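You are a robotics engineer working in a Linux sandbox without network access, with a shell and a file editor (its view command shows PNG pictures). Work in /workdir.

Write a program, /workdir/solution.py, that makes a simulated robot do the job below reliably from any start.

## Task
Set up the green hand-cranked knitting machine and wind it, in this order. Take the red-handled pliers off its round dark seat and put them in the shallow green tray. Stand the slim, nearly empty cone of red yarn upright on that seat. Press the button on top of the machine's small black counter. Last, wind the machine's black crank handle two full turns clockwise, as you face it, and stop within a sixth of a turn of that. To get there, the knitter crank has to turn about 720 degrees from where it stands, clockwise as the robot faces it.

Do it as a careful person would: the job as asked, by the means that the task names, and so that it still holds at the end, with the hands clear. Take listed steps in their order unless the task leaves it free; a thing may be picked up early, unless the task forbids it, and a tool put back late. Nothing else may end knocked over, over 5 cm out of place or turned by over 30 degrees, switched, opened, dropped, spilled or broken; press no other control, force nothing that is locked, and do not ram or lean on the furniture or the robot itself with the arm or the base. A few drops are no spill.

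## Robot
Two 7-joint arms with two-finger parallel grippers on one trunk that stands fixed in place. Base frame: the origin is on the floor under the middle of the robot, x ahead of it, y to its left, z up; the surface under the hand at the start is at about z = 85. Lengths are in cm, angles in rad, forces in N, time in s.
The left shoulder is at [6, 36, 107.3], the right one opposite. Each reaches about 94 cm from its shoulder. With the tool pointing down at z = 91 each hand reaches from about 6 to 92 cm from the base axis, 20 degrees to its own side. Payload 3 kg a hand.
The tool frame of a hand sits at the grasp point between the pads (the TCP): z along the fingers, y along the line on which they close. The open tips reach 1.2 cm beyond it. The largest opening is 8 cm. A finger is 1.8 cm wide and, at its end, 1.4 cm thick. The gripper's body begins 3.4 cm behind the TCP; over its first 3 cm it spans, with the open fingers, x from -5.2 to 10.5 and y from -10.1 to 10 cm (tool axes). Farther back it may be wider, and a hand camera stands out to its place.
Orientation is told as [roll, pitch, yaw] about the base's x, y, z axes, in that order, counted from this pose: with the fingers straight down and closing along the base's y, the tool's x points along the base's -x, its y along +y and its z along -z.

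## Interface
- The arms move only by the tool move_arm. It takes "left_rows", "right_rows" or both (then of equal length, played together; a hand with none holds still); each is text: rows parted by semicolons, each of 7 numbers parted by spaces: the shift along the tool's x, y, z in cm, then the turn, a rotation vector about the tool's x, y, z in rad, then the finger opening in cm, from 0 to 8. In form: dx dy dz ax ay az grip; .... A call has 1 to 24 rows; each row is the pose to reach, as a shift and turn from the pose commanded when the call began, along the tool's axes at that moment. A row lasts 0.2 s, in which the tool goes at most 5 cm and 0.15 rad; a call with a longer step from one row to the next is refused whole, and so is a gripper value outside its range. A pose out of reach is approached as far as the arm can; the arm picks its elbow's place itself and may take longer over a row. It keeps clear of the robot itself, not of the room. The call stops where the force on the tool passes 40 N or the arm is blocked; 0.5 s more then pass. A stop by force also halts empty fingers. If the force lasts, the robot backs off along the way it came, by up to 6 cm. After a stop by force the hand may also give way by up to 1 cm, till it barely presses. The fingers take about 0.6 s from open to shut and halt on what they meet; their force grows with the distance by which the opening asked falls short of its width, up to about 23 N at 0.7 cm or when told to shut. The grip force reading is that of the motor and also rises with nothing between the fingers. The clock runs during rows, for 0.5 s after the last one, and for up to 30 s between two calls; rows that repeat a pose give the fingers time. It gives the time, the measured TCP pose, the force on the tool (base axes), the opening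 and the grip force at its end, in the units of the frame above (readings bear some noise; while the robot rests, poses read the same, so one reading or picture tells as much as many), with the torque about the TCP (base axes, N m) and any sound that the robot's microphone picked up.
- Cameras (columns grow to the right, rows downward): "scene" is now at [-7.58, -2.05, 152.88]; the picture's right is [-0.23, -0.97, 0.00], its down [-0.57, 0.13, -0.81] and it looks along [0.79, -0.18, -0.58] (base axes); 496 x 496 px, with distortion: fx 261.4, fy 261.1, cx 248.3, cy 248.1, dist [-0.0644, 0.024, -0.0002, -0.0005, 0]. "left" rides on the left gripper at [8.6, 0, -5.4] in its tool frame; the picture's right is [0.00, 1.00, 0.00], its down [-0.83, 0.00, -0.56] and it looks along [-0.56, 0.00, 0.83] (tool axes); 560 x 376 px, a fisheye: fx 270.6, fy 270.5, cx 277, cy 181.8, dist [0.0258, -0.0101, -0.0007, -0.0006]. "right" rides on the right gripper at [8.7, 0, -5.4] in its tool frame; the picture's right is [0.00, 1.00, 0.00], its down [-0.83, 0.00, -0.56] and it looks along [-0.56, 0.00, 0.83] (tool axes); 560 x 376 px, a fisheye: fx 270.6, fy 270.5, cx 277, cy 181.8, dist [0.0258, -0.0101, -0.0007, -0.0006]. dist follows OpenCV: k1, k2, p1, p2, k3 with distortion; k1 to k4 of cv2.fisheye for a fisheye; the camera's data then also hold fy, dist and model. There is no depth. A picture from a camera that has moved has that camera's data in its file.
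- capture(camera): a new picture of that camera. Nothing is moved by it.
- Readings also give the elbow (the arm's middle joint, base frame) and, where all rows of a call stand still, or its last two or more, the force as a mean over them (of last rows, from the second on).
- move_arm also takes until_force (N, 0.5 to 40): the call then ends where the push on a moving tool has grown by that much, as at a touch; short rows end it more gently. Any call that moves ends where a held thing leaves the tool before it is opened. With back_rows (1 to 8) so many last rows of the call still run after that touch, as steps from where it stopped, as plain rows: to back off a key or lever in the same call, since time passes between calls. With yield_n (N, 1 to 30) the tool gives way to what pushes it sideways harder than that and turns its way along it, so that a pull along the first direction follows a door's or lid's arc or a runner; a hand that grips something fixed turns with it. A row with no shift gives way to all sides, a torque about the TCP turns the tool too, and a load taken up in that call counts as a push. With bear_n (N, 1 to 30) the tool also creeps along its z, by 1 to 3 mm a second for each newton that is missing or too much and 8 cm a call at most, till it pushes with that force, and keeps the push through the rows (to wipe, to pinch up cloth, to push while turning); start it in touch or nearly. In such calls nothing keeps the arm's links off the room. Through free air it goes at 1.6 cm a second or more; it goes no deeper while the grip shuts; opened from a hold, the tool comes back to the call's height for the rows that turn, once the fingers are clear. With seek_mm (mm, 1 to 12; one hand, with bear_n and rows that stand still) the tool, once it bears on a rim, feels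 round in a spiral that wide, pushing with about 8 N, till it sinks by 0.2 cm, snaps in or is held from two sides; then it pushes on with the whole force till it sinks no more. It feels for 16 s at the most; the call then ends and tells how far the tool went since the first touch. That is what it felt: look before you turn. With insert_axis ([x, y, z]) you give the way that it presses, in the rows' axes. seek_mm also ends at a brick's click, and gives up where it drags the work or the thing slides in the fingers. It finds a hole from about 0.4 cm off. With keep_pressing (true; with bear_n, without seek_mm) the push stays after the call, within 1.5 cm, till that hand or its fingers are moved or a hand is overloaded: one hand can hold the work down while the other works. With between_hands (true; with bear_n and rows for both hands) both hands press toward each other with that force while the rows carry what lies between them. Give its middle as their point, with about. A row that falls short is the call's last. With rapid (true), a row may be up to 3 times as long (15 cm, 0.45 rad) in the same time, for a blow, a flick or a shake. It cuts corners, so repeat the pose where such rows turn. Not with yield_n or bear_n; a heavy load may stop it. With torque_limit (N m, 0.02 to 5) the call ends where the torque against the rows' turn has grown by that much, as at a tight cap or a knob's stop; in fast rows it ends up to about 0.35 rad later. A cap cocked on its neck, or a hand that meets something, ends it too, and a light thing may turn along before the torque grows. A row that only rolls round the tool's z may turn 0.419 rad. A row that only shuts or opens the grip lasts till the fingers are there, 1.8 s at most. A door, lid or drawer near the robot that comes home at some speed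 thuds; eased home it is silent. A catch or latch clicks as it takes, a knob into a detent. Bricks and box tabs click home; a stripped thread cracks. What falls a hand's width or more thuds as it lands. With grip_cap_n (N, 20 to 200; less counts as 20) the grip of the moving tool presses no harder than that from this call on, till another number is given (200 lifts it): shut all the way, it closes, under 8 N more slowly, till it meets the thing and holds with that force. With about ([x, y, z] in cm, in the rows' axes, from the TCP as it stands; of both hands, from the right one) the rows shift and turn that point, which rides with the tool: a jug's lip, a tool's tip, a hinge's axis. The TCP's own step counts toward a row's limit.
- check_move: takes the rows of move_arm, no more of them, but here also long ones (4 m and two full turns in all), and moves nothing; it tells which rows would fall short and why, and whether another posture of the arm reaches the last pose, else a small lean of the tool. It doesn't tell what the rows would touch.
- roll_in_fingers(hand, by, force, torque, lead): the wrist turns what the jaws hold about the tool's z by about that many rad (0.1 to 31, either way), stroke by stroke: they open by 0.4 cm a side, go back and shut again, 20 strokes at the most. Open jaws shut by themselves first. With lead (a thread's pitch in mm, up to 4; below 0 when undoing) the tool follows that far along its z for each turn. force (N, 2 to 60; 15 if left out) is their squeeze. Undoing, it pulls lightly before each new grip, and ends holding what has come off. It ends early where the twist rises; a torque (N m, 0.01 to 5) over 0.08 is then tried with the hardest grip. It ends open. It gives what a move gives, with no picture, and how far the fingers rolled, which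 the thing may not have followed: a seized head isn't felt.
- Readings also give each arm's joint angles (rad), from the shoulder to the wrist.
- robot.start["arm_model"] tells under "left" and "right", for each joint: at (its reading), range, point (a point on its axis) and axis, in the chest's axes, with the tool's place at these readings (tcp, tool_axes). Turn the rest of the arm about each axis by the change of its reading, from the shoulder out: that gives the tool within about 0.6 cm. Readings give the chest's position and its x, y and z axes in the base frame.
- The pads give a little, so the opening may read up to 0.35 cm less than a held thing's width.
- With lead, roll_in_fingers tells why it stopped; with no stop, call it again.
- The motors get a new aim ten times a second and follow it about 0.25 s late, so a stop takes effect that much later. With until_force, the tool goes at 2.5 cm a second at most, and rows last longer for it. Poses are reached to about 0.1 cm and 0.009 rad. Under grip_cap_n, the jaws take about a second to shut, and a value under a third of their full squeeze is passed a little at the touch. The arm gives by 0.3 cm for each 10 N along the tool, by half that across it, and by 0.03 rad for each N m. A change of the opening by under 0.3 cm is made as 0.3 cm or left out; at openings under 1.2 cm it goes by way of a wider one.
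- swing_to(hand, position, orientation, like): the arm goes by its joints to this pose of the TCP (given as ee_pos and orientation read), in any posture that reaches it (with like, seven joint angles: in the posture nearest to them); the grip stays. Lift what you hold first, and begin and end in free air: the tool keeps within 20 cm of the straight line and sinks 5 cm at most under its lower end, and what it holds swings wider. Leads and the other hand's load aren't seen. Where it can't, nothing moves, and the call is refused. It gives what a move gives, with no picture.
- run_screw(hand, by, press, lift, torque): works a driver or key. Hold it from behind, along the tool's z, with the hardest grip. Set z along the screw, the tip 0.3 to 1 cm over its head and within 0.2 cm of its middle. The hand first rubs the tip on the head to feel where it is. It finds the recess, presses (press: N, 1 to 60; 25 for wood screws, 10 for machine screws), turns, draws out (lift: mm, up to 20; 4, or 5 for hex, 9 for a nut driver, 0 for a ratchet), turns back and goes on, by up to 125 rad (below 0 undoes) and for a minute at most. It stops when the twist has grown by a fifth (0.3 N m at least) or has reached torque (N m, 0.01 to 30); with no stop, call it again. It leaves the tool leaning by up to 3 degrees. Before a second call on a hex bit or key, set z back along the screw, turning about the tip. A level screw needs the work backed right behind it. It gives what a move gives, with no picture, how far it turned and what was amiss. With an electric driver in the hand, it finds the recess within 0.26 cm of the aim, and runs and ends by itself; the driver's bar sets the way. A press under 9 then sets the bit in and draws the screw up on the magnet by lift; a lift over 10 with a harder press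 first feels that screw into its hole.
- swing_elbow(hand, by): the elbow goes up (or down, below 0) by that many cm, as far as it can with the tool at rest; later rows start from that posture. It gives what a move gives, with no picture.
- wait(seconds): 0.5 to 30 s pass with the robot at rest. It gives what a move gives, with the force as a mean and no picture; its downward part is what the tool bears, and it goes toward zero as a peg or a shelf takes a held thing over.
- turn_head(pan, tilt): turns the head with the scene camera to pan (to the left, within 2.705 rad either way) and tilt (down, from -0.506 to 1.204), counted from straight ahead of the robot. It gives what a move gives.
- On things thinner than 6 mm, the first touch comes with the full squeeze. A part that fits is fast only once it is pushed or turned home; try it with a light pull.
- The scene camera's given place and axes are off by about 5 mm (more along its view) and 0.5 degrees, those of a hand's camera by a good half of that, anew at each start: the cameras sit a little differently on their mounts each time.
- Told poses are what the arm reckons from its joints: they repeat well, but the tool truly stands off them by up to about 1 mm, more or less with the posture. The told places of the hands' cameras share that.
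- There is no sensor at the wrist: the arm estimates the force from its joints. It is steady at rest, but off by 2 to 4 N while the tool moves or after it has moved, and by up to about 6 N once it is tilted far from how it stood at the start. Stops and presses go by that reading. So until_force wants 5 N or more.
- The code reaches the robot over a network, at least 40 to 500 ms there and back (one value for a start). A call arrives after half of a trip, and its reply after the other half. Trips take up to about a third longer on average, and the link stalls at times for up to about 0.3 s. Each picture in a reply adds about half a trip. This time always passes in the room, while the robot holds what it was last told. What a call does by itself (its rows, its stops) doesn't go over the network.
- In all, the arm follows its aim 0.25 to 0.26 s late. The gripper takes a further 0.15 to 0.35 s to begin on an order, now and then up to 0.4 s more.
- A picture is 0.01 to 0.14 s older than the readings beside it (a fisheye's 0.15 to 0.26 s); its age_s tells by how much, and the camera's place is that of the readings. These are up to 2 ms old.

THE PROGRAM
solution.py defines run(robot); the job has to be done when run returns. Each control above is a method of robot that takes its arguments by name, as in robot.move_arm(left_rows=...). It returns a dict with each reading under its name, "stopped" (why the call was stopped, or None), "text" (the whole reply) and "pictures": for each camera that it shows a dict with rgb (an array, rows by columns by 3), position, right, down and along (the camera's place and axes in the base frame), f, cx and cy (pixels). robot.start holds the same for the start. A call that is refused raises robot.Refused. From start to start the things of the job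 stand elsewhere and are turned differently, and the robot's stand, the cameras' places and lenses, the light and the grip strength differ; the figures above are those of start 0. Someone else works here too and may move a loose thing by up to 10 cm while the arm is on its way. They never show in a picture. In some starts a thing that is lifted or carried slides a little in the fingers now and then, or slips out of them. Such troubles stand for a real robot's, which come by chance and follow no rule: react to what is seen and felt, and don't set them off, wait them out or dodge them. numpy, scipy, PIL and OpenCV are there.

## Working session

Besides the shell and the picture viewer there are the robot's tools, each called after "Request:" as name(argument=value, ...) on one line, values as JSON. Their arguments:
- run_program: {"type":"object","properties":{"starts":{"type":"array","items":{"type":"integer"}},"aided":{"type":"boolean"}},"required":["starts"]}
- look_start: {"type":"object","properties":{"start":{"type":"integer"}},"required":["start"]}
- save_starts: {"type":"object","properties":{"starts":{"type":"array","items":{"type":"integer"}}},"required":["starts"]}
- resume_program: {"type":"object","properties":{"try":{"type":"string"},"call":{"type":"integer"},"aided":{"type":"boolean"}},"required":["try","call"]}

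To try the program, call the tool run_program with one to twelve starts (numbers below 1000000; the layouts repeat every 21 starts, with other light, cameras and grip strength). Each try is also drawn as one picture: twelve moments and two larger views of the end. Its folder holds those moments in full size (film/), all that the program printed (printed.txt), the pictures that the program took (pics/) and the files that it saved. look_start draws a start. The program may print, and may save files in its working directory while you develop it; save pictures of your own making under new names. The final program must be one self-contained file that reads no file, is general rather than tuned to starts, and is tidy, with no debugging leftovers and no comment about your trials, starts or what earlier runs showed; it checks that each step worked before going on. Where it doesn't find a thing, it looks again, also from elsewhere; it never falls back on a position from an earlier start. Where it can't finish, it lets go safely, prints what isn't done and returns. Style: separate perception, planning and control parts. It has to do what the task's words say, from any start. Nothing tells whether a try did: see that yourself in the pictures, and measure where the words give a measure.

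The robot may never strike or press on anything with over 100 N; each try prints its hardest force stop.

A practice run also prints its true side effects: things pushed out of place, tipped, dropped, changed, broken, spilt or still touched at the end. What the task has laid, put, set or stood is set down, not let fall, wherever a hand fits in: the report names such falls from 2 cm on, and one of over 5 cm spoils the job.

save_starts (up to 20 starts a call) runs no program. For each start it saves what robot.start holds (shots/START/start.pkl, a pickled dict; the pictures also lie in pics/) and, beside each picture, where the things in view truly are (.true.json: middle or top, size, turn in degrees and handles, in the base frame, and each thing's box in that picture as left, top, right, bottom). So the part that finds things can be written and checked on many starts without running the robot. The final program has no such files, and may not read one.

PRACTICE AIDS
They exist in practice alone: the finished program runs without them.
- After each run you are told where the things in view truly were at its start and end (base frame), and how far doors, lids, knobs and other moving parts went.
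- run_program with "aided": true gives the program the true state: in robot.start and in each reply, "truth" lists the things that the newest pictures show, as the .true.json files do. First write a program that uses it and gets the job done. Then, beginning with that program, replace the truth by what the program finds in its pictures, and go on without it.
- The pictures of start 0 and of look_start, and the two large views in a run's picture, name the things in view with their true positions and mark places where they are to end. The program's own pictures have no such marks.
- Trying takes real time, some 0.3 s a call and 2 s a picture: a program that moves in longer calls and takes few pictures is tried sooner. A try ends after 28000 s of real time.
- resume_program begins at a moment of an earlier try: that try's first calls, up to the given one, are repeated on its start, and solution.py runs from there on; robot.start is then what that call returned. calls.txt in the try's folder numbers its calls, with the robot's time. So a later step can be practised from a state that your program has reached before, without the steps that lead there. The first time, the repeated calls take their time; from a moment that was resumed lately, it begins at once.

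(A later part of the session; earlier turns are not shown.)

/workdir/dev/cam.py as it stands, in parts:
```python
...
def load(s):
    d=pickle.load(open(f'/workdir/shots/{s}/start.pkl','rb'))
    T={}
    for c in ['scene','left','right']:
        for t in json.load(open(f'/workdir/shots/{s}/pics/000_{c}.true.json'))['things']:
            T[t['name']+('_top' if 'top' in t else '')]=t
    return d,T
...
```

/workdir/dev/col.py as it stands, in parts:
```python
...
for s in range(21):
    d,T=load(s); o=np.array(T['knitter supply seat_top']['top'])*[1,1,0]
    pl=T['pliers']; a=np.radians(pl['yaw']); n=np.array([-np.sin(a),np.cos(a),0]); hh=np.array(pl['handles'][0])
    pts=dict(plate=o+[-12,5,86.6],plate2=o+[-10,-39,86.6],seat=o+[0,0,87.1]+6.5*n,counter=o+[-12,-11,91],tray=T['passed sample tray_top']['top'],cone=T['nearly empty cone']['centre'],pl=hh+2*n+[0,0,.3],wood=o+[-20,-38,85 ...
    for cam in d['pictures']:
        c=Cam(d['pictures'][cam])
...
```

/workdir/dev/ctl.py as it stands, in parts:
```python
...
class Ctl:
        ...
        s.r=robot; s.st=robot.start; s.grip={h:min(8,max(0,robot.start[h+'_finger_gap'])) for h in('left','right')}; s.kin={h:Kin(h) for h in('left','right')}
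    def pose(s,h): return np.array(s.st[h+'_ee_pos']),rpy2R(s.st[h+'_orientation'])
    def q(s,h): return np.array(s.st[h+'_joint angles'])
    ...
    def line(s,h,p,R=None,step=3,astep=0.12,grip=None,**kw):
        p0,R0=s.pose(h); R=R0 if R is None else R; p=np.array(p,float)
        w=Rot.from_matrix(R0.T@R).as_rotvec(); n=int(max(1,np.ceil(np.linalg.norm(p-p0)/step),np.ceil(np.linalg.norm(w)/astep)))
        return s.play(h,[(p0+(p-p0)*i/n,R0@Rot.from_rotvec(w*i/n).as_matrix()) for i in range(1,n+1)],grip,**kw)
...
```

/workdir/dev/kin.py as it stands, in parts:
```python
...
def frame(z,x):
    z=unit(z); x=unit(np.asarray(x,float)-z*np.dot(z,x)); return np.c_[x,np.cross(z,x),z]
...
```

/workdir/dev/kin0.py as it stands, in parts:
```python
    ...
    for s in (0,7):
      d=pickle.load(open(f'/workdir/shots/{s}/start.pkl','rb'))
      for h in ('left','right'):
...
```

View /workdir/dev/c1.png

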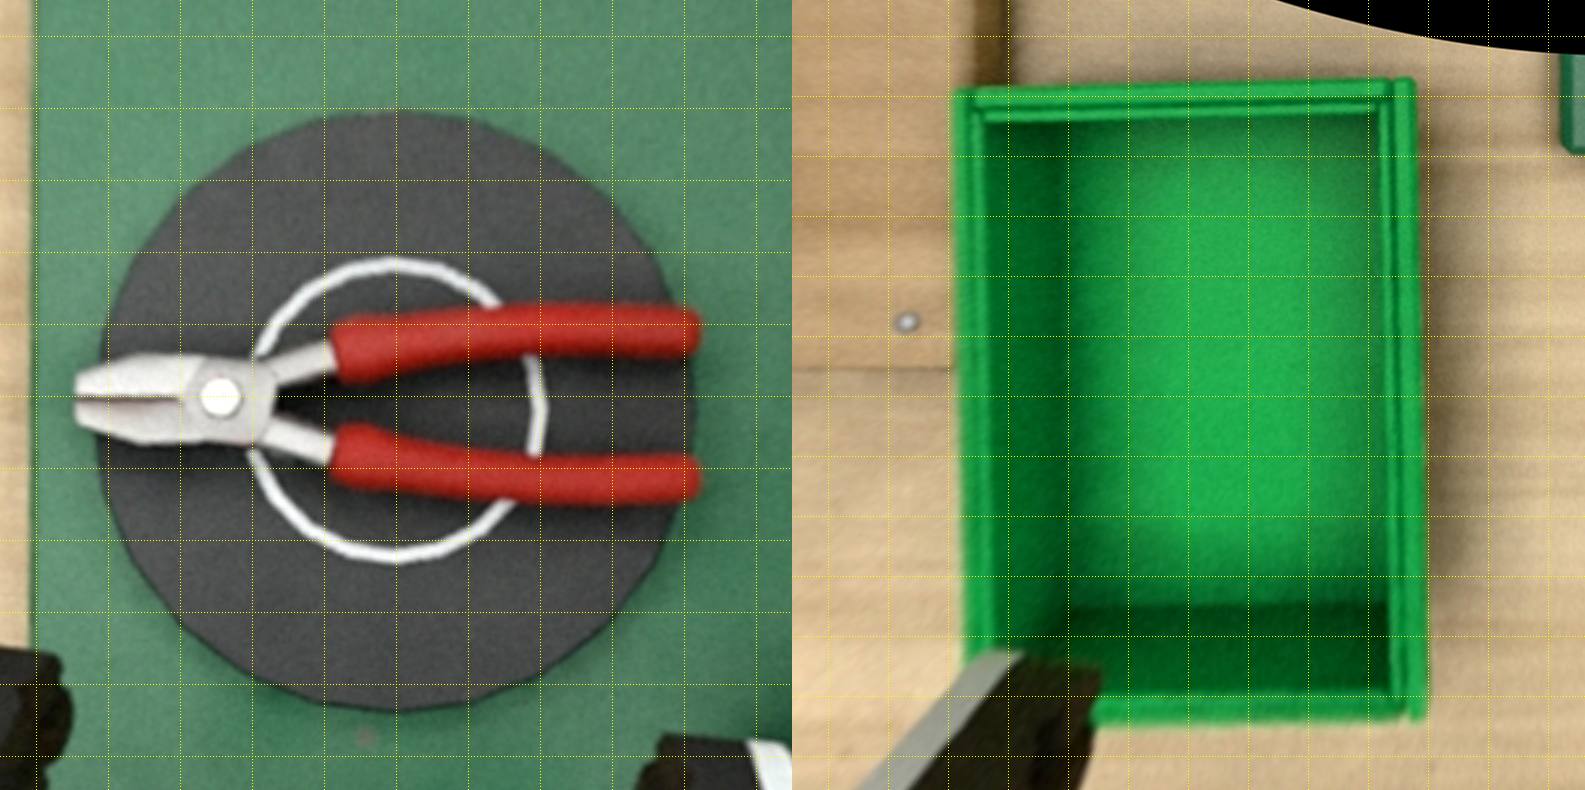

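```bash
mkdir -p /workdir/src; cd /workdir; cat > src/a_geometry.py <<'E'
"""Set up the hand-cranked knitting machine and wind it.

Pliers from the seat into the tray, the yarn cone onto the seat, the counter's
button pressed, the crank wound two turns clockwise.

Parts: geometry and shapes, perception, planning, control, and the job itself.
Lengths are in cm, angles in rad, forces in N; places are in the base frame.
"""
import itertools
from dataclasses import dataclass

import cv2
import numpy as np
from scipy.spatial.transform import Rotation

# =============================================================================
# Geometry and shapes
# =============================================================================

X, Y, Z = np.eye(3)
HANDS = ("left", "right")
FINGERS_DOWN = np.diag([-1.0, 1.0, -1.0])


def unit(v):
    v = np.asarray(v, float)
    return v / np.maximum(np.linalg.norm(v, axis=-1, keepdims=True), 1e-9)


def wrap(angle):
    return (angle + np.pi) % (2 * np.pi) - np.pi


def turn(axis, angle):
    """Rotation matrices about the x, y or z axis (0, 1, 2); angle may be an array."""
    angle = np.asarray(angle, float)
    i, j = (axis + 1) % 3, (axis + 2) % 3
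    m = np.zeros(angle.shape + (3, 3))
    m[..., axis, axis] = 1
    m[..., i, i] = m[..., j, j] = np.cos(angle)
    m[..., j, i] = np.sin(angle)
    m[..., i, j] = -m[..., j, i]
    return m


def rotvec(matrix):
    return Rotation.from_matrix(matrix).as_rotvec()


def rotation(vector):
    return Rotation.from_rotvec(vector).as_matrix()


def axes_from(z, x):
    """The frame with this z axis whose x axis is nearest to x."""
    z = unit(z)
    x = unit(x - z * np.dot(z, x))
    return np.column_stack([x, np.cross(z, x), z])


def bearing(v):
    return np.arctan2(v[1], v[0])


class Pose:
    """A place p and axes R."""

    def __init__(self, p=(0, 0, 0), R=np.eye(3)):
        self.p, self.R = np.array(p, float), R

    @classmethod
    def flat(cls, x, y, z, yaw):
        return cls((x, y, z), turn(2, yaw))

    def __call__(self, points):
        return np.asarray(points, float) @ self.R.T + self.p

    def __mul__(self, other):
        return Pose(self(other.p), self.R @ other.R)

    def local(self, points):
        return (np.asarray(points, float) - self.p) @ self.R

    def inverse(self):
        return Pose(-self.p @ self.R, self.R.T)

    def moved(self, shift):
        return Pose(self.p + shift, self.R)

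    def backed(self, distance):
        return self.moved(-distance * self.R[:, 2])

    def distance(self, other):
        return np.linalg.norm(self.p - other.p)

    def angle(self, other):
        return np.linalg.norm(rotvec(self.R.T @ other.R))

    @property
    def yaw(self):
        return bearing(self.R[:, 0])


def box(low, high):
    return np.array(list(itertools.product(*zip(low, high))), float)


def rings(profile, centre=(0, 0), count=24):
    """Points of a body of revolution about z, from (height, radius) pairs."""
    a = np.linspace(0, 2 * np.pi, count, endpoint=False)
    return np.vstack([np.column_stack([centre[0] + r * np.cos(a), centre[1] + r * np.sin(a),
                                       np.full(count, z)]) for z, r in profile])


def beads(start, end, count, radius):
    """Spheres (x, y, z, radius) along a line."""
    return np.column_stack([np.linspace(start, end, count), np.full(count, radius)])


BENCH_Z = 85.0

# The machine, from the point of the bench under the seat's middle: x to its back, y to its left.
PLATE = ((-15.2, -43.0, 0.0), (15.2, 11.0, 1.6))
SEAT_RADIUS, SEAT_TOP = 8.5, 2.1
COUNTER = ((-14.0, -17.0, 1.6), (-10.0, -10.0, 6.0))
BUTTON = np.array([-12.0, -13.5, 7.1])
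BUTTON_TRAVEL = 0.4
HEAD_AXIS = (1.0, -27.0)
HEAD_DRUMS = ((0.0, 20.0, 12.0), (19.0, 24.0, 12.0), (24.0, 36.0, 9.5))  # low, high, radius
GEARBOX = ((-17.0, -31.5, 13.0), (-6.0, -22.5, 23.5))
MAST = ((14.0, -14.0, 0.0), (14.0, -14.0, 51.0), (0.0, 0.0, 51.0))
CRANK_AXIS = (-27.0, 18.5)  # y, z
CRANK_RADIUS = 7.0
HANDLE_END, HANDLE_ROOT, HANDLE_RADIUS = -24.5, -17.0, 1.15

# The tray, from the middle of its underside, x along its long side.
TRAY_OUTER, TRAY_INNER, TRAY_FLOOR, TRAY_RIM = (10.65, 7.65), (9.5, 6.5), 0.4, 3.5

# The cone, from the middle of its foot: (height, radius).
CONE_YARN = ((0.5, 3.5), (1.5, 3.8), (15.0, 2.6), (15.8, 2.2))
CONE_TUBE = ((15.8, 2.0), (17.4, 1.9))
CONE_HEIGHT = 17.4

# The pliers, from their middle, x toward the jaws: (x, y, radius) along one handle.
PLIERS_HANDLE = ((0.9, 1.5, 0.8), (-4.0, 2.05, 0.73), (-8.0, 2.05, 0.66))
PLIERS_HEAD = ((3.2, 1.2), (7.0, 1.2), (8.65, 0.65))  # x, half width
PLIERS_RISE = 0.8  # of their middle over what they lie on


def handle_point(angle, x):
    """A point of the crank handle's axis; the angle runs clockwise from the bottom."""
    return np.array([x, CRANK_AXIS[0] + CRANK_RADIUS * np.sin(angle),
                     CRANK_AXIS[1] - CRANK_RADIUS * np.cos(angle)])


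def cone_radius(height):
    return np.interp(height, *zip(*(CONE_YARN + CONE_TUBE)))


def upright(cone):
    return cone.R[2, 2] > np.cos(0.25)


def surface_under(point, machine, tray=None):
    """Height of the seat, plate, tray floor or bench at a place."""
    x, y, _ = machine.local(point)
    if np.hypot(x, y) < SEAT_RADIUS:
        return machine.p[2] + SEAT_TOP
    if PLATE[0][0] < x < PLATE[1][0] and PLATE[0][1] < y < PLATE[1][1]:
        return machine.p[2] + PLATE[1][2]
    if tray is not None and (np.abs(tray.local(point)[:2]) < TRAY_INNER).all():
        return tray.p[2] + TRAY_FLOOR
    return machine.p[2]


E
cat > src/b_percept.py <<'E'
# =============================================================================
# Perception: colour classes, and shape models fitted to their silhouettes
# =============================================================================

def ramp(value, no, yes):
    return np.clip((value - no) / (yes - no), 0, 1)


def likeness(rgb, colour):
    """How much each pixel looks like a colour class, from 0 to 1."""
    r, g, b = np.moveaxis(rgb.astype(np.float32) + 4, -1, 0)
    high, low = np.maximum(np.maximum(r, g), b), np.minimum(np.minimum(r, g), b)
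    if colour == "enamel":
        terms = ramp(r / g, 0.92, 0.76), ramp(b / g, 1.02, 0.92), ramp(b / g, 0.45, 0.58), ramp(g, 35, 60)
    elif colour == "tray":
        terms = ramp(r / g, 0.75, 0.5), ramp(b / g, 0.72, 0.6), ramp(g, 25, 45)
    elif colour == "yarn":
        terms = ramp(g / r, 0.5, 0.2), ramp(b / r, 0.5, 0.3), ramp(r, 35, 60)
    elif colour == "grip":
        terms = ramp(g / r, 0.72, 0.48), ramp(b / g, 0.5, 0.68), ramp(g / r, 0.1, 0.17), ramp(r, 45, 70)
    elif colour == "steel":
        terms = ramp(low / high, 0.74, 0.86), ramp(high, 95, 140)
    elif colour == "seat":
        terms = (ramp(low / high, 0.72, 0.86),)
    elif colour == "black":
        terms = ramp(high, 105, 65), ramp(high - low, 36, 20)
    elif colour == "orange":
        terms = ramp(g / r, 0.7, 0.62), ramp(g / r, 0.3, 0.4), ramp(b / r, 0.38, 0.28), ramp(r, 90, 130)
    else:
        raise ValueError(colour)
    return np.minimum.reduce(terms)


class View:
    """A picture with its camera; for a hand's camera also the tool's pose and opening."""

    def __init__(self, picture, tool=None, gap=8.0):
        self.rgb, self.tool, self.gap = np.ascontiguousarray(picture["rgb"]), tool, gap
        self.camera = Pose(picture["position"],
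                           axes_from(np.array(picture["along"]), np.array(picture["right"])))
        self.focal = np.array([picture["f"], picture.get("fy", picture["f"])])
        self.centre = np.array([picture["cx"], picture["cy"]])
        self.dist = np.array(picture["dist"], float)
        self.fisheye = picture["model"] == "fisheye"

    def pixels(self, points):
        """Where points show in the picture, and whether they can be seen there."""
        x, y, z = np.moveaxis(self.camera.local(points), -1, 0)
        off_axis = np.arctan2(np.hypot(x, y), z)
        if self.fisheye:
            scale = np.polyval([*self.dist[3::-1], 1], off_axis ** 2) * off_axis / (np.hypot(x, y) + 1e-9)
            u, v = x * scale, y * scale
        else:
            k1, k2, p1, p2, k3 = self.dist
            x, y = x / np.maximum(z, 1e-3), y / np.maximum(z, 1e-3)
            r2 = np.minimum(x * x + y * y, 9)
            scale = 1 + r2 * (k1 + r2 * (k2 + r2 * k3))
            u = x * scale + 2 * p1 * x * y + p2 * (r2 + 2 * x * x)
            v = y * scale + 2 * p2 * x * y + p1 * (r2 + 2 * y * y)
        uv = np.stack([u, v], -1) * self.focal + self.centre
        seen = (off_axis < 1.0) & (uv > 1).all(-1) & (uv < np.array(self.rgb.shape[1::-1]) - 2).all(-1)
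        if self.tool is not None:
            seen &= ~self._behind_hand(points)
        return uv, seen

    def _behind_hand(self, points):
        """Whether the own fingers or gripper body cover the way to these points."""
        eye = self.tool.local(self.camera.p)
        ray = self.tool.local(points) - eye
        covered = np.zeros(ray.shape[:-1], bool)
        for face in (2.3, 1.1, 0.0, -1.1):
            reach = (face - eye[0]) / np.minimum(ray[..., 0], -1e-6)
            y, z = np.abs(eye[1] + reach * ray[..., 1]), eye[2] + reach * ray[..., 2]
            covered |= (z < -3.1) & (y < 11)
            if face < 2:
                out = y - self.gap / 2
                covered |= (z < 1.5) & (out > -0.3) & (out < 1.5 + 0.5 * np.maximum(-z, 0))
        return covered

    def sample(self, points):
        """The picture's colours at a grid of points, and which of them are seen."""
        uv, seen = self.pixels(points)
        uv = np.clip(uv, -10, 5000).astype(np.float32)
        return cv2.remap(self.rgb, uv[..., 0], uv[..., 1], cv2.INTER_LINEAR), seen

    def blobs(self, colour, height, least, join=0.0, hidden=()):
        """Patches of a colour as they would lie at a height, largest first, each as its points."""
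        cell = 0.5
        xs, ys = np.meshgrid(np.arange(15, 125, cell), np.arange(-95, 105, cell), indexing="ij")
        grid = np.stack([xs, ys, np.full_like(xs, height)], -1)
        rgb, seen = self.sample(grid)
        mask = ((likeness(rgb, colour) > 0.5) & seen).astype(np.uint8)
        for solid in hidden:
            rays = solid - self.camera.p
            shade = self.camera.p + rays * (height - self.camera.p[2]) / np.minimum(rays[:, 2:], -0.5)
            corners = ((shade[:, 1::-1] - grid[0, 0, 1::-1]) / cell).astype(np.int32)
            cv2.fillConvexPoly(mask, cv2.convexHull(corners), 0)
        if join:
            lumps = cv2.dilate(mask, np.ones((int(join / cell),) * 2, np.uint8))
        else:
            lumps = mask = cv2.morphologyEx(mask, cv2.MORPH_OPEN, np.ones((5, 5), np.uint8))
        count, labels = cv2.connectedComponents(lumps)
        patches = [grid[(labels == i) & (mask > 0)] for i in range(1, count)]
        return sorted((p for p in patches if len(p) * cell ** 2 >= least), key=len, reverse=True)


class Window:
    """The surroundings of a point, redrawn as a distortion-free picture to paint models into."""

    def __init__(self, view, middle, radius, size=220, hidden=()):
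        way = middle - view.camera.p
        self.camera = Pose(view.camera.p, axes_from(way, view.camera.R[:, 0]))
        half_angle = np.arcsin(min(radius / np.linalg.norm(way), 0.85))
        self.size, self.focal = size, size / 2 / np.tan(half_angle)
        u, v = (np.indices((size, size))[::-1] - size / 2) / self.focal
        self.rgb, self.seen = view.sample(self.camera(np.stack([u, v, np.ones_like(u)], -1)))
        self.seen &= self.paint([(solid, "hidden") for solid in hidden]) == 0
        self._votes = {}

    def paint(self, parts):
        """An image of part numbers, from 1; later parts cover earlier ones."""
        image = np.zeros((self.size, self.size), np.uint8)
        for number, (points, _) in enumerate(parts, 1):
            local = self.camera.local(points)
            uv = local[:, :2] / np.maximum(local[:, 2:], 1.0) * self.focal + self.size / 2
            hull = cv2.convexHull(np.round(uv * 16).astype(np.int32))
            cv2.fillConvexPoly(image, hull, number, shift=4)
        return image

    def votes(self, colour):
        """Per pixel: 1 for this colour, -1 against it, 0 where nothing is known."""
        if colour not in self._votes:
            votes = np.zeros(self.seen.shape) if colour is None else 2 * likeness(self.rgb, colour) - 1
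            self._votes[colour] = (votes * self.seen).astype(np.float32)
        return self._votes[colour]

    def score(self, parts):
        image = self.paint(parts)
        total = 0.0
        for number, (_, colour) in enumerate(parts, 1):
            if colour is not None:
                total += self.votes(colour)[image == number].sum()
        return total

    def agreement(self, parts, colour):
        """Overlap over union of model and picture for one colour, and the share of the model seen."""
        numbers = [i for i, (_, c) in enumerate(parts, 1) if c == colour]
        model, shown = np.isin(self.paint(parts), numbers), self.votes(colour) > 0
        near = cv2.dilate(model.astype(np.uint8), np.ones((self.size // 8,) * 2, np.uint8)) > 0
        union = ((model & self.seen) | (shown & near)).sum()
        return (model & shown).sum() / max(union, 1), (model & self.seen).sum() / max(model.sum(), 1)


def climb(score, start, steps, halvings=5):
    """Pattern search for the values that maximise a score."""
    best, steps = np.array(start, float), np.array(steps, float)
    top = score(best)
    for _ in range(halvings):
        for _ in range(12):
            before = best
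            for move in np.vstack([np.diag(steps), -np.diag(steps)]):
                if move.any() and (value := score(best + move)) > top:
                    best, top = best + move, value
            if best is before:
                break
            if (value := score(2 * best - before)) > top:
                best, top = 2 * best - before, value
        steps = steps / 2
    return best, top


def placed(pose, parts):
    return [(pose(points), colour) for points, colour in parts]


def fit(windows, parts, pose_of, guesses, steps):
    """The pose at which a model best matches the windows, searched from the best of some guesses."""
    def score(values):
        shown = placed(pose_of(*values), parts)
        return sum(window.score(shown) for window in windows)

    guesses = sorted(guesses, key=score, reverse=True)[:4]
    rough = max((climb(score, guess, steps, 2) for guess in guesses), key=lambda found: found[1])
    return pose_of(*climb(score, rough[0], np.array(steps) / 2)[0])


def convincing(window, pose, parts, colour, overlap, share=0.35):
    found, seen = window.agreement(placed(pose, parts), colour)
    return found > overlap and seen > share


def pliers_parts():
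    ball = rings([(-0.9, 0.45), (-0.5, 0.87), (0, 1), (0.5, 0.87), (0.9, 0.45)], count=8)
    parts = [(np.array([(x, s * w, z) for x, w in PLIERS_HEAD for s in (-1, 1) for z in (-0.4, 0.4)]), "steel")]
    for side in (-1, 1):
        knots = [ball * r + (x, side * y, 0) for x, y, r in PLIERS_HANDLE]
        parts += [(np.vstack(pair), "grip") for pair in zip(knots, knots[1:])]
    return parts


COUNTER_PARTS = [(box(*COUNTER), "black")]
MACHINE_PARTS = [(box(*PLATE), "enamel"),
                 (rings([(PLATE[1][2], SEAT_RADIUS), (SEAT_TOP, SEAT_RADIUS)]), "seat"), *COUNTER_PARTS]
TRAY_PARTS = [(np.vstack([box((*-np.array(TRAY_OUTER), TRAY_RIM - 0.6), (*TRAY_OUTER, TRAY_RIM)),
                          box((*(-0.5 - np.array(TRAY_INNER)), 0), (*(0.5 + np.array(TRAY_INNER)), 0))]), "tray")]
CONE_PARTS = [(rings(CONE_YARN), "yarn"), (rings(CONE_TUBE), None)]
PLIERS_PARTS = pliers_parts()


def cone_cover(cone):
    """What the cone hides, with a margin; nothing if its place is unknown."""
    return [] if cone is None else [cone(rings([(-0.5, 4.8), (CONE_HEIGHT + 0.7, 3.2)]))]


def pliers_cover(pliers):
    return [] if pliers is None else [pliers(box((-9.4, -3.4, -1.1), (9.4, 3.4, 1.1)))]


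def head_cover(machine):
    """What the machine's head, legs and crank hide."""
    sweep = [handle_point(a, x) for a in np.arange(0, 6.3, 0.5) for x in (HANDLE_END - 1, HANDLE_ROOT)]
    return [machine(rings([(1.6, 11.5), (24, 13), (36, 9)], HEAD_AXIS)), machine(np.array(sweep))]


def find_machine(view):
    """The machine's pose from a picture that shows most of its base plate, or None."""
    for patch in view.blobs("enamel", BENCH_Z + PLATE[1][2], 300, join=3)[:2]:
        middle = np.median(patch, axis=0)
        window = Window(view, middle, 55, size=130)
        guesses = [(middle[0] + dx, middle[1] + dy, yaw)
                   for dx in range(-24, 9, 4) for dy in range(4, 33, 4) for yaw in (-0.4, -0.2, 0, 0.2, 0.4)]
        rough = fit([window], MACHINE_PARTS, lambda x, y, yaw: Pose.flat(x, y, BENCH_Z, yaw), guesses, (2, 2, 0.06))
        if machine := refine_machine(view, rough):
            return machine
    return None


def refine_machine(view, guess, hidden=()):
    """The machine's pose near a guess, from its plate, seat and counter, or None."""
    window = Window(view, guess((0, -14, 2)), 34, size=340, hidden=[*head_cover(guess), *hidden])
    machine = fit([window], MACHINE_PARTS, lambda x, y, yaw: Pose.flat(x, y, guess.p[2], yaw),
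                  [(*guess.p[:2], guess.yaw)], (0.8, 0.8, 0.02))
    return machine if convincing(window, machine, MACHINE_PARTS, "enamel", 0.65, 0.15) else None


def find_button(view, machine):
    """The top of the button, from the counter's outline, or None."""
    window = Window(view, machine(BUTTON - 2 * Z), 8)
    pose = fit([window], COUNTER_PARTS, lambda x, y: machine.moved((x, y, 0)), [(0, 0)], (0.4, 0.4))
    good = convincing(window, pose, COUNTER_PARTS, "black", 0.6, 0.7) and pose.distance(machine) < 1.5
    return pose(BUTTON) if good else None


def find_crank(view, machine):
    """The crank's angle, clockwise from the bottom, or None."""
    rod = rings([(HANDLE_END, HANDLE_RADIUS), (HANDLE_ROOT, 0.85 * HANDLE_RADIUS)])[:, ::-1]
    window = Window(view, machine(((HANDLE_END + HANDLE_ROOT) / 2, *CRANK_AXIS)), 11,
                    hidden=[machine(box(np.array(COUNTER[0]) - 0.5, np.array(COUNTER[1]) + (0.5, 0.5, 1.3)))])

    def pose_of(angle):
        return machine * Pose(handle_point(angle, 0))

    handle = fit([window], [(rod, "black")], pose_of, np.arange(0, 6.28, 0.07)[:, None], (0.04,))
    if not convincing(window, handle, [(rod, "black")], "black", 0.45):
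        return None
    _, y, z = machine.local(handle.p)
    return np.arctan2(y - CRANK_AXIS[0], CRANK_AXIS[1] - z)


def find_tray(view, bench, hidden=()):
    """The tray's pose, or None."""
    for patch in view.blobs("tray", bench + TRAY_RIM, 70)[:2]:
        middle = patch.mean(0)
        window = Window(view, middle, 19, hidden=hidden)
        tray = fit([window], TRAY_PARTS, lambda x, y, yaw: Pose.flat(x, y, bench, yaw),
                   [(*middle[:2], yaw) for yaw in np.arange(0, 3.1, 0.2)], (1.5, 1.5, 0.1))
        if convincing(window, tray, TRAY_PARTS, "tray", 0.75, 0.5):
            return tray
    return None


def find_pliers(view, machine, tray=None, cone=None):
    """The pose of the pliers where they lie, or None."""
    hidden = cone_cover(cone)
    for patch in view.blobs("grip", machine.p[2] + 2, 4, join=4, hidden=hidden)[:6]:
        if np.ptp(patch, axis=0).max() > 22:
            continue
        level = surface_under(patch.mean(0), machine, tray) + PLIERS_RISE
        ray = patch.mean(0) - view.camera.p
        middle = view.camera.p + ray * (level - view.camera.p[2]) / ray[2]
        window = Window(view, middle, 15, size=260, hidden=hidden)

        def pose_of(x, y, yaw):
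            return Pose.flat(x, y, level, yaw) * Pose(3.5 * X)

        pliers = fit([window], PLIERS_PARTS, pose_of,
                     [(*middle[:2], yaw) for yaw in np.arange(0, 6.28, 0.2)], (0.8, 0.8, 0.1))
        level = surface_under(pliers(X), machine, tray) + PLIERS_RISE
        pliers = fit([window], PLIERS_PARTS, pose_of, [(*pliers(-3.5 * X)[:2], pliers.yaw)], (0.3, 0.3, 0.03))
        if convincing(window, pliers, PLIERS_PARTS, "grip", 0.5):
            return pliers
    return None


def tilted_cone(x, y, z, yaw, tilt):
    """The cone with its middle at a place and its axis tilted from upright toward a bearing."""
    return Pose((x, y, z), turn(2, yaw) @ turn(1, tilt)) * Pose(-CONE_HEIGHT / 2 * Z)


def find_cone(view, machine):
    """The pose of the cone, standing or lying, or None."""
    bench, lean = machine.p[2], np.pi / 2 + 0.09
    for patch in view.blobs("yarn", bench + 5, 30)[:3]:
        middle = np.median(patch, axis=0)
        ray = middle - view.camera.p
        spots = [view.camera.p + ray * (z - view.camera.p[2]) / ray[2] for z in bench + np.array([3, 6, 9, 12])]
        window = Window(view, spots[2], 17)

        def standing(x, y):
            return Pose((x, y, surface_under((x, y, 0), machine)))

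        def lying(x, y, yaw):
            return tilted_cone(x, y, surface_under((x, y, 0), machine) + cone_radius(CONE_HEIGHT / 2), yaw, lean)

        cone = fit([window], CONE_PARTS, standing, [spot[:2] for spot in spots], (1.5, 1.5))
        if not convincing(window, cone, CONE_PARTS, "yarn", 0.88):
            fallen = fit([window], CONE_PARTS, lying,
                         [(*spots[0][:2], yaw) for yaw in np.arange(0, 6.28, 0.3)], (1.5, 1.5, 0.15))
            cone = max(cone, fallen, key=lambda pose: window.score(placed(pose, CONE_PARTS)))
        if convincing(window, cone, CONE_PARTS, "yarn", 0.7, 0.5):
            return cone
    return None


E
cat > dev/lib.py <<'E'
import glob,pickle,json,sys,time
import numpy as np
np.set_printoptions(precision=2,suppress=True,linewidth=200)
for _f in sorted(glob.glob('/workdir/src/*.py')): exec(compile(open(_f).read(),_f,'exec'))
def load(s):
    d=pickle.load(open(f'/workdir/shots/{s}/start.pkl','rb')); T={}
    for c in ['scene','left','right']:
        for t in json.load(open(f'/workdir/shots/{s}/pics/000_{c}.true.json'))['things']:
            T[t['name']+('_top' if 'top' in t else '')]=t
    return d,T
def tool_of(d,h): return Pose(d[h+'_ee_pos'],Rotation.from_euler('xyz',d[h+'_orientation']).as_matrix()@FINGERS_DOWN)
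def views(d): return {c:View(p,None if c=='scene' else tool_of(d,c)) for c,p in d['pictures'].items()}
def true_poses(T):
    m=Pose([*T['knitter supply seat_top']['top'][:2],85]); t=T['passed sample tray_top']; tray=Pose.flat(*t['top'][:2],85,np.radians(t['yaw']))
    c=Pose([*T['nearly empty cone']['centre'][:2],85]); p=T['pliers']; pl=Pose.flat(*p['centre'],np.radians(p['yaw']))*Pose([0,.75,0])
    return m,tray,c,pl
def picview(f,gap=8.0):
    p=json.load(open(f.replace('.png','.json'))); p['rgb']=cv2.imread(f)[:,:,::-1].copy(); v=View(p)
    if v.fisheye:
        Rc=axes_from(np.array([-.563,0,.8265]),Y); R=v.camera.R@Rc.T; v.tool=Pose(v.camera.p-R@[8.6,0,-5.4],R); v.gap=gap
    return v
def overlay(w,parts):
    im=w.rgb[:,:,::-1].copy(); im[~w.seen]//=2; L=w.paint(parts); e=(L!=np.roll(L,1,0))|(L!=np.roll(L,1,1)); im[e]=(0,255,255); return cv2.resize(im,(330,330))
E
cat > dev/dims.py <<'E'
exec(open('dev/lib.py').read())
W={'cone':[],'mach':[],'tray':[],'cnt':[],'rod':[]}
for s in range(21):
    d,T=load(s); m,tray,c,pl=true_poses(T)
    for k,v in views(d).items():
        if k=='scene': continue
        w=Window(v,c(8*Z),12,size=300)
        if w.agreement(placed(c,CONE_PARTS),'yarn')[1]>.95: W['cone'].append((w,c))
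        w=Window(v,tray(2*Z),16,size=300,hidden=cone_cover(c))
        if w.agreement(placed(tray,TRAY_PARTS),'tray')[1]>.95: W['tray'].append((w,tray))
        W['mach'].append((Window(v,m((0,-14,2)),34,size=400,hidden=head_cover(m)+cone_cover(c)),m))
        W['cnt'].append((Window(v,m(BUTTON-2*Z),8,hidden=cone_cover(c)),m))
        W['rod'].append((Window(v,m(handle_point(0,-21)),7,hidden=cone_cover(c)),m))
def go(k,mk,x0,st):
    x,_=climb(lambda x:sum(w.score(placed(p,mk(*x))) for w,p in W[k]),x0,st,3); print(k,len(W[k]),x,flush=True)
go('cone',lambda a,b,c,d,e,f,g,h,t,r2:[(rings([(a,b),(c,d),(8,r2),(e,f),(g,h)]),'yarn'),(rings([(g,t),(17.4,t-.1)]),None)],[.5,3.5,1.5,3.8,15,2.6,15.8,2.2,2,3.2],[.2]*10)
go('tray',lambda a,b,c,d:[(np.vstack([box((-a,-b,2.9),(a,b,3.5)),box((-c,-d,0),(c,d,0))]),'tray')],[10.65,7.65,10,7],[.2]*4)
go('cnt',lambda a,b,c,d,e:[(box((a,b,1.6),(c,d,e)),'black')],[-14,-17,-10,-10,6],[.2]*5)
go('rod',lambda a,b,c,d:[(rings([(a,c),(b,d)])[:,::-1]+handle_point(0,0),'black')],[-24.5,-17,1.15,1],[.2]*4)
go('mach',lambda a,b,c,d,e,r:[(box((a,b,0),(c,d,e)),'enamel'),(rings([(e,r),(2.1,r)]),'seat'),*COUNTER_PARTS],[-15.2,-43,15.2,11,1.6,8.5],[.2]*6)
E
time python3 dev/dims.py
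```

```text
cone 28 [ 0.7   3.3   2.3   3.6  14.9   2.6  16.4   0.8   1.8   3.25]
tray 11 [10.6   7.55  9.95  6.65]
cnt 42 [-13.95 -16.9  -10.05 -10.2    5.75]
rod 42 [-22.9  -16.1    0.95   0.9 ]
mach 42 [-14.55 -44.65  15.95  10.6    1.5    8.3 ]
real	0m6.044s
user	0m5.298s
sys	0m0.868s
```

```bash
cd /workdir; cat > dev/ov1.py <<'E'
exec(open('dev/lib.py').read())
ims=[]
d,T=load(11); m,tray,c,pl=true_poses(T)
rod=lambda a: [(rings([(-24.5,1.15),(-17,1)])[:,::-1]+handle_point(a,0),'black')]
for f,a,g in(('004',0,8),('006',0,8),('008',0,6),('014',86.6,2.3),('036',521.5,8)):
    v=picview(f'runs/004_start11/pics/{f}_right.png',g); a=np.radians(a); ims.append(overlay(Window(v,m(handle_point(a,-21)),7),placed(m,rod(a))))
v=picview('runs/004_start11/pics/004_right.png'); ims.append(overlay(Window(v,m((0,-14,2)),34,size=330,hidden=head_cover(m)),placed(m,MACHINE_PARTS)))
v=picview('runs/004_start11/pics/008_right.png',6); ims.append(overlay(Window(v,m(BUTTON-2*Z),6),placed(m,COUNTER_PARTS+[(rings([(6,.6),(7.1,.6)],BUTTON[:2]),None)])))
for s,k in((1,'right'),(3,'right'),(10,'scene')):
    d,T=load(s); m,tray,c,pl=true_poses(T); ims.append(overlay(Window(views(d)[k],c(9*Z),11),placed(c,CONE_PARTS)))
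cv2.imwrite('dev/c1.png',np.vstack([np.hstack(ims[:5]),np.hstack(ims[5:])]))
E
python3 dev/ov1.py
```

```text
(no output)
```

View /workdir/dev/c1.png

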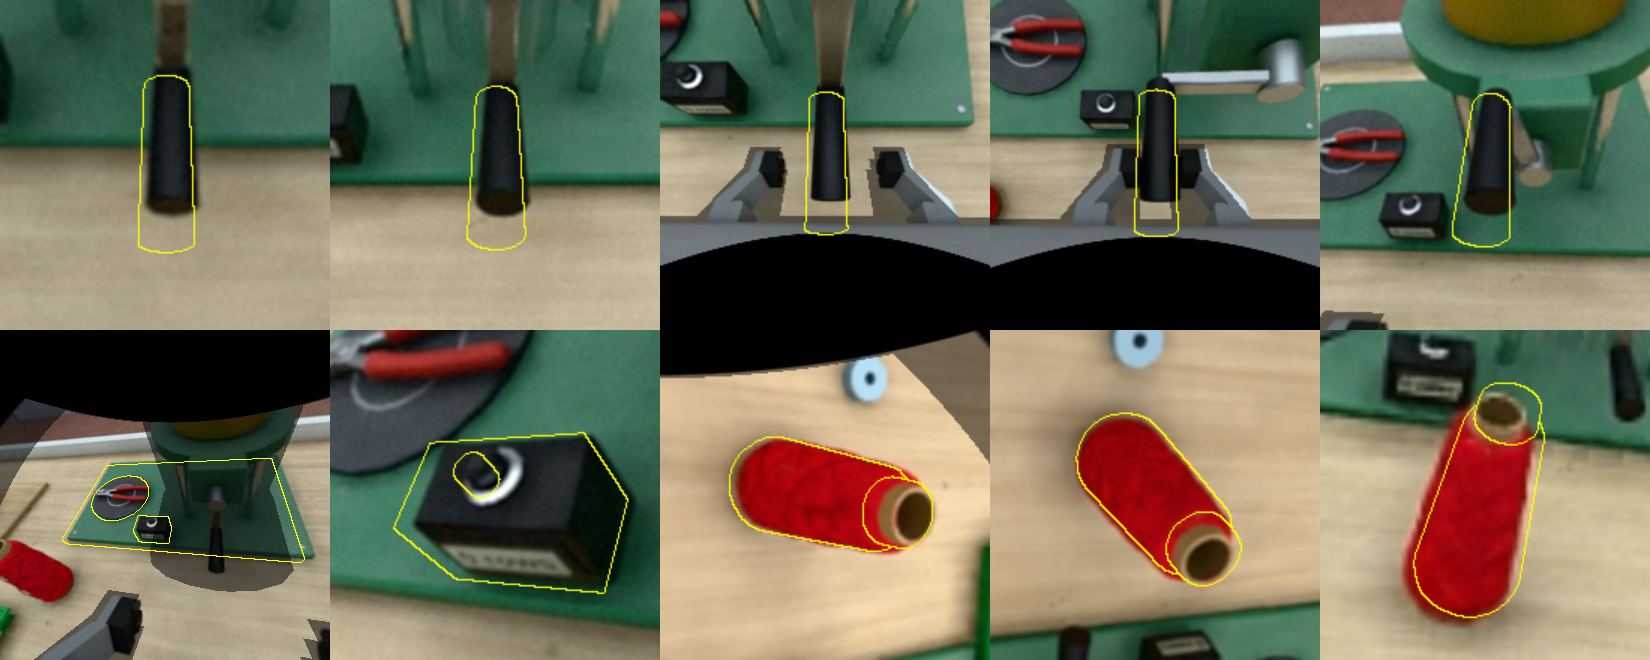

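```bash
cd /workdir; python3 - <<'E'
import re
f='src/a_geometry.py'; s=open(f).read()
s=s.replace("PLATE = ((-15.2, -43.0, 0.0), (15.2, 11.0, 1.6))","PLATE = ((-14.7, -44.7, 0.0), (15.8, 10.7, 1.5))")
s=s.replace("SEAT_RADIUS, SEAT_TOP = 8.5, 2.1","SEAT_RADIUS, SEAT_TOP = 8.4, 2.1")
s=s.replace("COUNTER = ((-14.0, -17.0, 1.6), (-10.0, -10.0, 6.0))","COUNTER = ((-14.0, -16.85, 1.5), (-10.0, -10.15, 5.8))")
s=s.replace("= -24.5, -17.0, 1.15","= -23.0, -16.2, 1.05")
s=s.replace("CONE_YARN = ((0.5, 3.5), (1.5, 3.8), (15.0, 2.6), (15.8, 2.2))","CONE_YARN = ((0.7, 3.3), (2.2, 3.65), (14.8, 2.6), (15.8, 1.9))")
s=s.replace("CONE_TUBE = ((15.8, 2.0), (17.4, 1.9))","CONE_TUBE = ((15.9, 1.85), (17.4, 1.75))")
open(f,'w').write(s)
f='src/b_percept.py'; s=open(f).read()
s=s.replace("0.85 * HANDLE_RADIUS","0.9 * HANDLE_RADIUS")
open(f,'w').write(s)
E
cat > dev/ev1.py <<'E'
exec(open('dev/lib.py').read())
import os
from collections import defaultdict
E=defaultdict(list); t0=time.time()
def err(a,b,sym=2*np.pi): return None if a is None else [*(a.p-b.p)[:2],np.degrees((a.yaw-b.yaw+sym/2)%sym-sym/2)]
for s in sorted(map(int,os.listdir('shots'))):
    d,T=load(s); m,tray,c,pl=true_poses(T)
    for k,v in views(d).items():
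        kk='scene' if k=='scene' else 'hand'
        r=dict(mach=err(find_machine(v) if k=='scene' else refine_machine(v,m.moved((1,-1,0)),cone_cover(c)),m),tray=err(find_tray(v,85),tray,np.pi),pl=err(find_pliers(v,m,tray,c),pl))
        cc=find_cone(v,m); r['cone']=None if cc is None else [*(cc.p-c.p)[:2],0 if upright(cc) else 90]
        b=find_button(v,m); r['btn']=None if b is None else [*(b-m(BUTTON))[:2],0]
        a=find_crank(v,m); r['crank']=None if a is None else [0,0,np.degrees(a)]
        for n,e in r.items():
            E[kk,n].append(e)
            if e is not None and (np.hypot(*e[:2])>(2.5 if kk=='scene' else 1.1) or abs(e[2])>12): print(s,k,n,np.array(e))
for k,v in E.items():
    a=np.array([e for e in v if e is not None]); print(k,len(a),'/',len(v),'med',np.median(a,0),'p90',np.percentile(np.abs(a),90,axis=0))
print(time.time()-t0)
E
python3 dev/ev1.py
```

```text
1 scene mach [2.95 0.6  0.32]
1 scene pl [2.46 0.87 1.88]
1 right tray [ 0.14  1.37 -0.68]
1 right pl [ 0.8   1.11 -0.52]
2 left pl [  3.69  -7.8  174.24]
7 right pl [   0.25    6.41 -175.56]
19 scene pl [2.46 0.57 2.22]
('scene', 'mach') 21 / 21 med [0.77 0.5  0.14] p90 [2.1  0.97 0.68]
('scene', 'tray') 21 / 21 med [0.34 0.45 0.36] p90 [1.09 1.06 1.6 ]
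('scene', 'pl') 20 / 21 med [ 0.46  0.61 -0.84] p90 [1.98 1.27 6.28]
('scene', 'cone') 21 / 21 med [0.61 0.32 0.  ] p90 [1.41 1.11 0.  ]
('scene', 'btn') 11 / 21 med [-0.17  0.3   0.  ] p90 [1.   0.91 0.  ]
('scene', 'crank') 21 / 21 med [0.   0.   2.79] p90 [0.   0.   8.16]
('hand', 'mach') 42 / 42 med [ 0.16  0.   -0.11] p90 [0.6 0.5 0.5]
('hand', 'tray') 22 / 42 med [ 0.1   0.09 -0.17] p90 [0.51 0.69 0.68]
('hand', 'pl') 36 / 42 med [ 0.06 -0.   -0.65] p90 [0.53 0.85 4.35]
('hand', 'cone') 30 / 42 med [0.21 0.01 0.  ] p90 [0.68 0.6  0.  ]
('hand', 'btn') 35 / 42 med [-0.03 -0.05  0.  ] p90 [0.44 0.61 0.  ]
('hand', 'crank') 38 / 42 med [ 0.    0.   -0.25] p90 [0.  0.  4.9]
12.064185857772827
```

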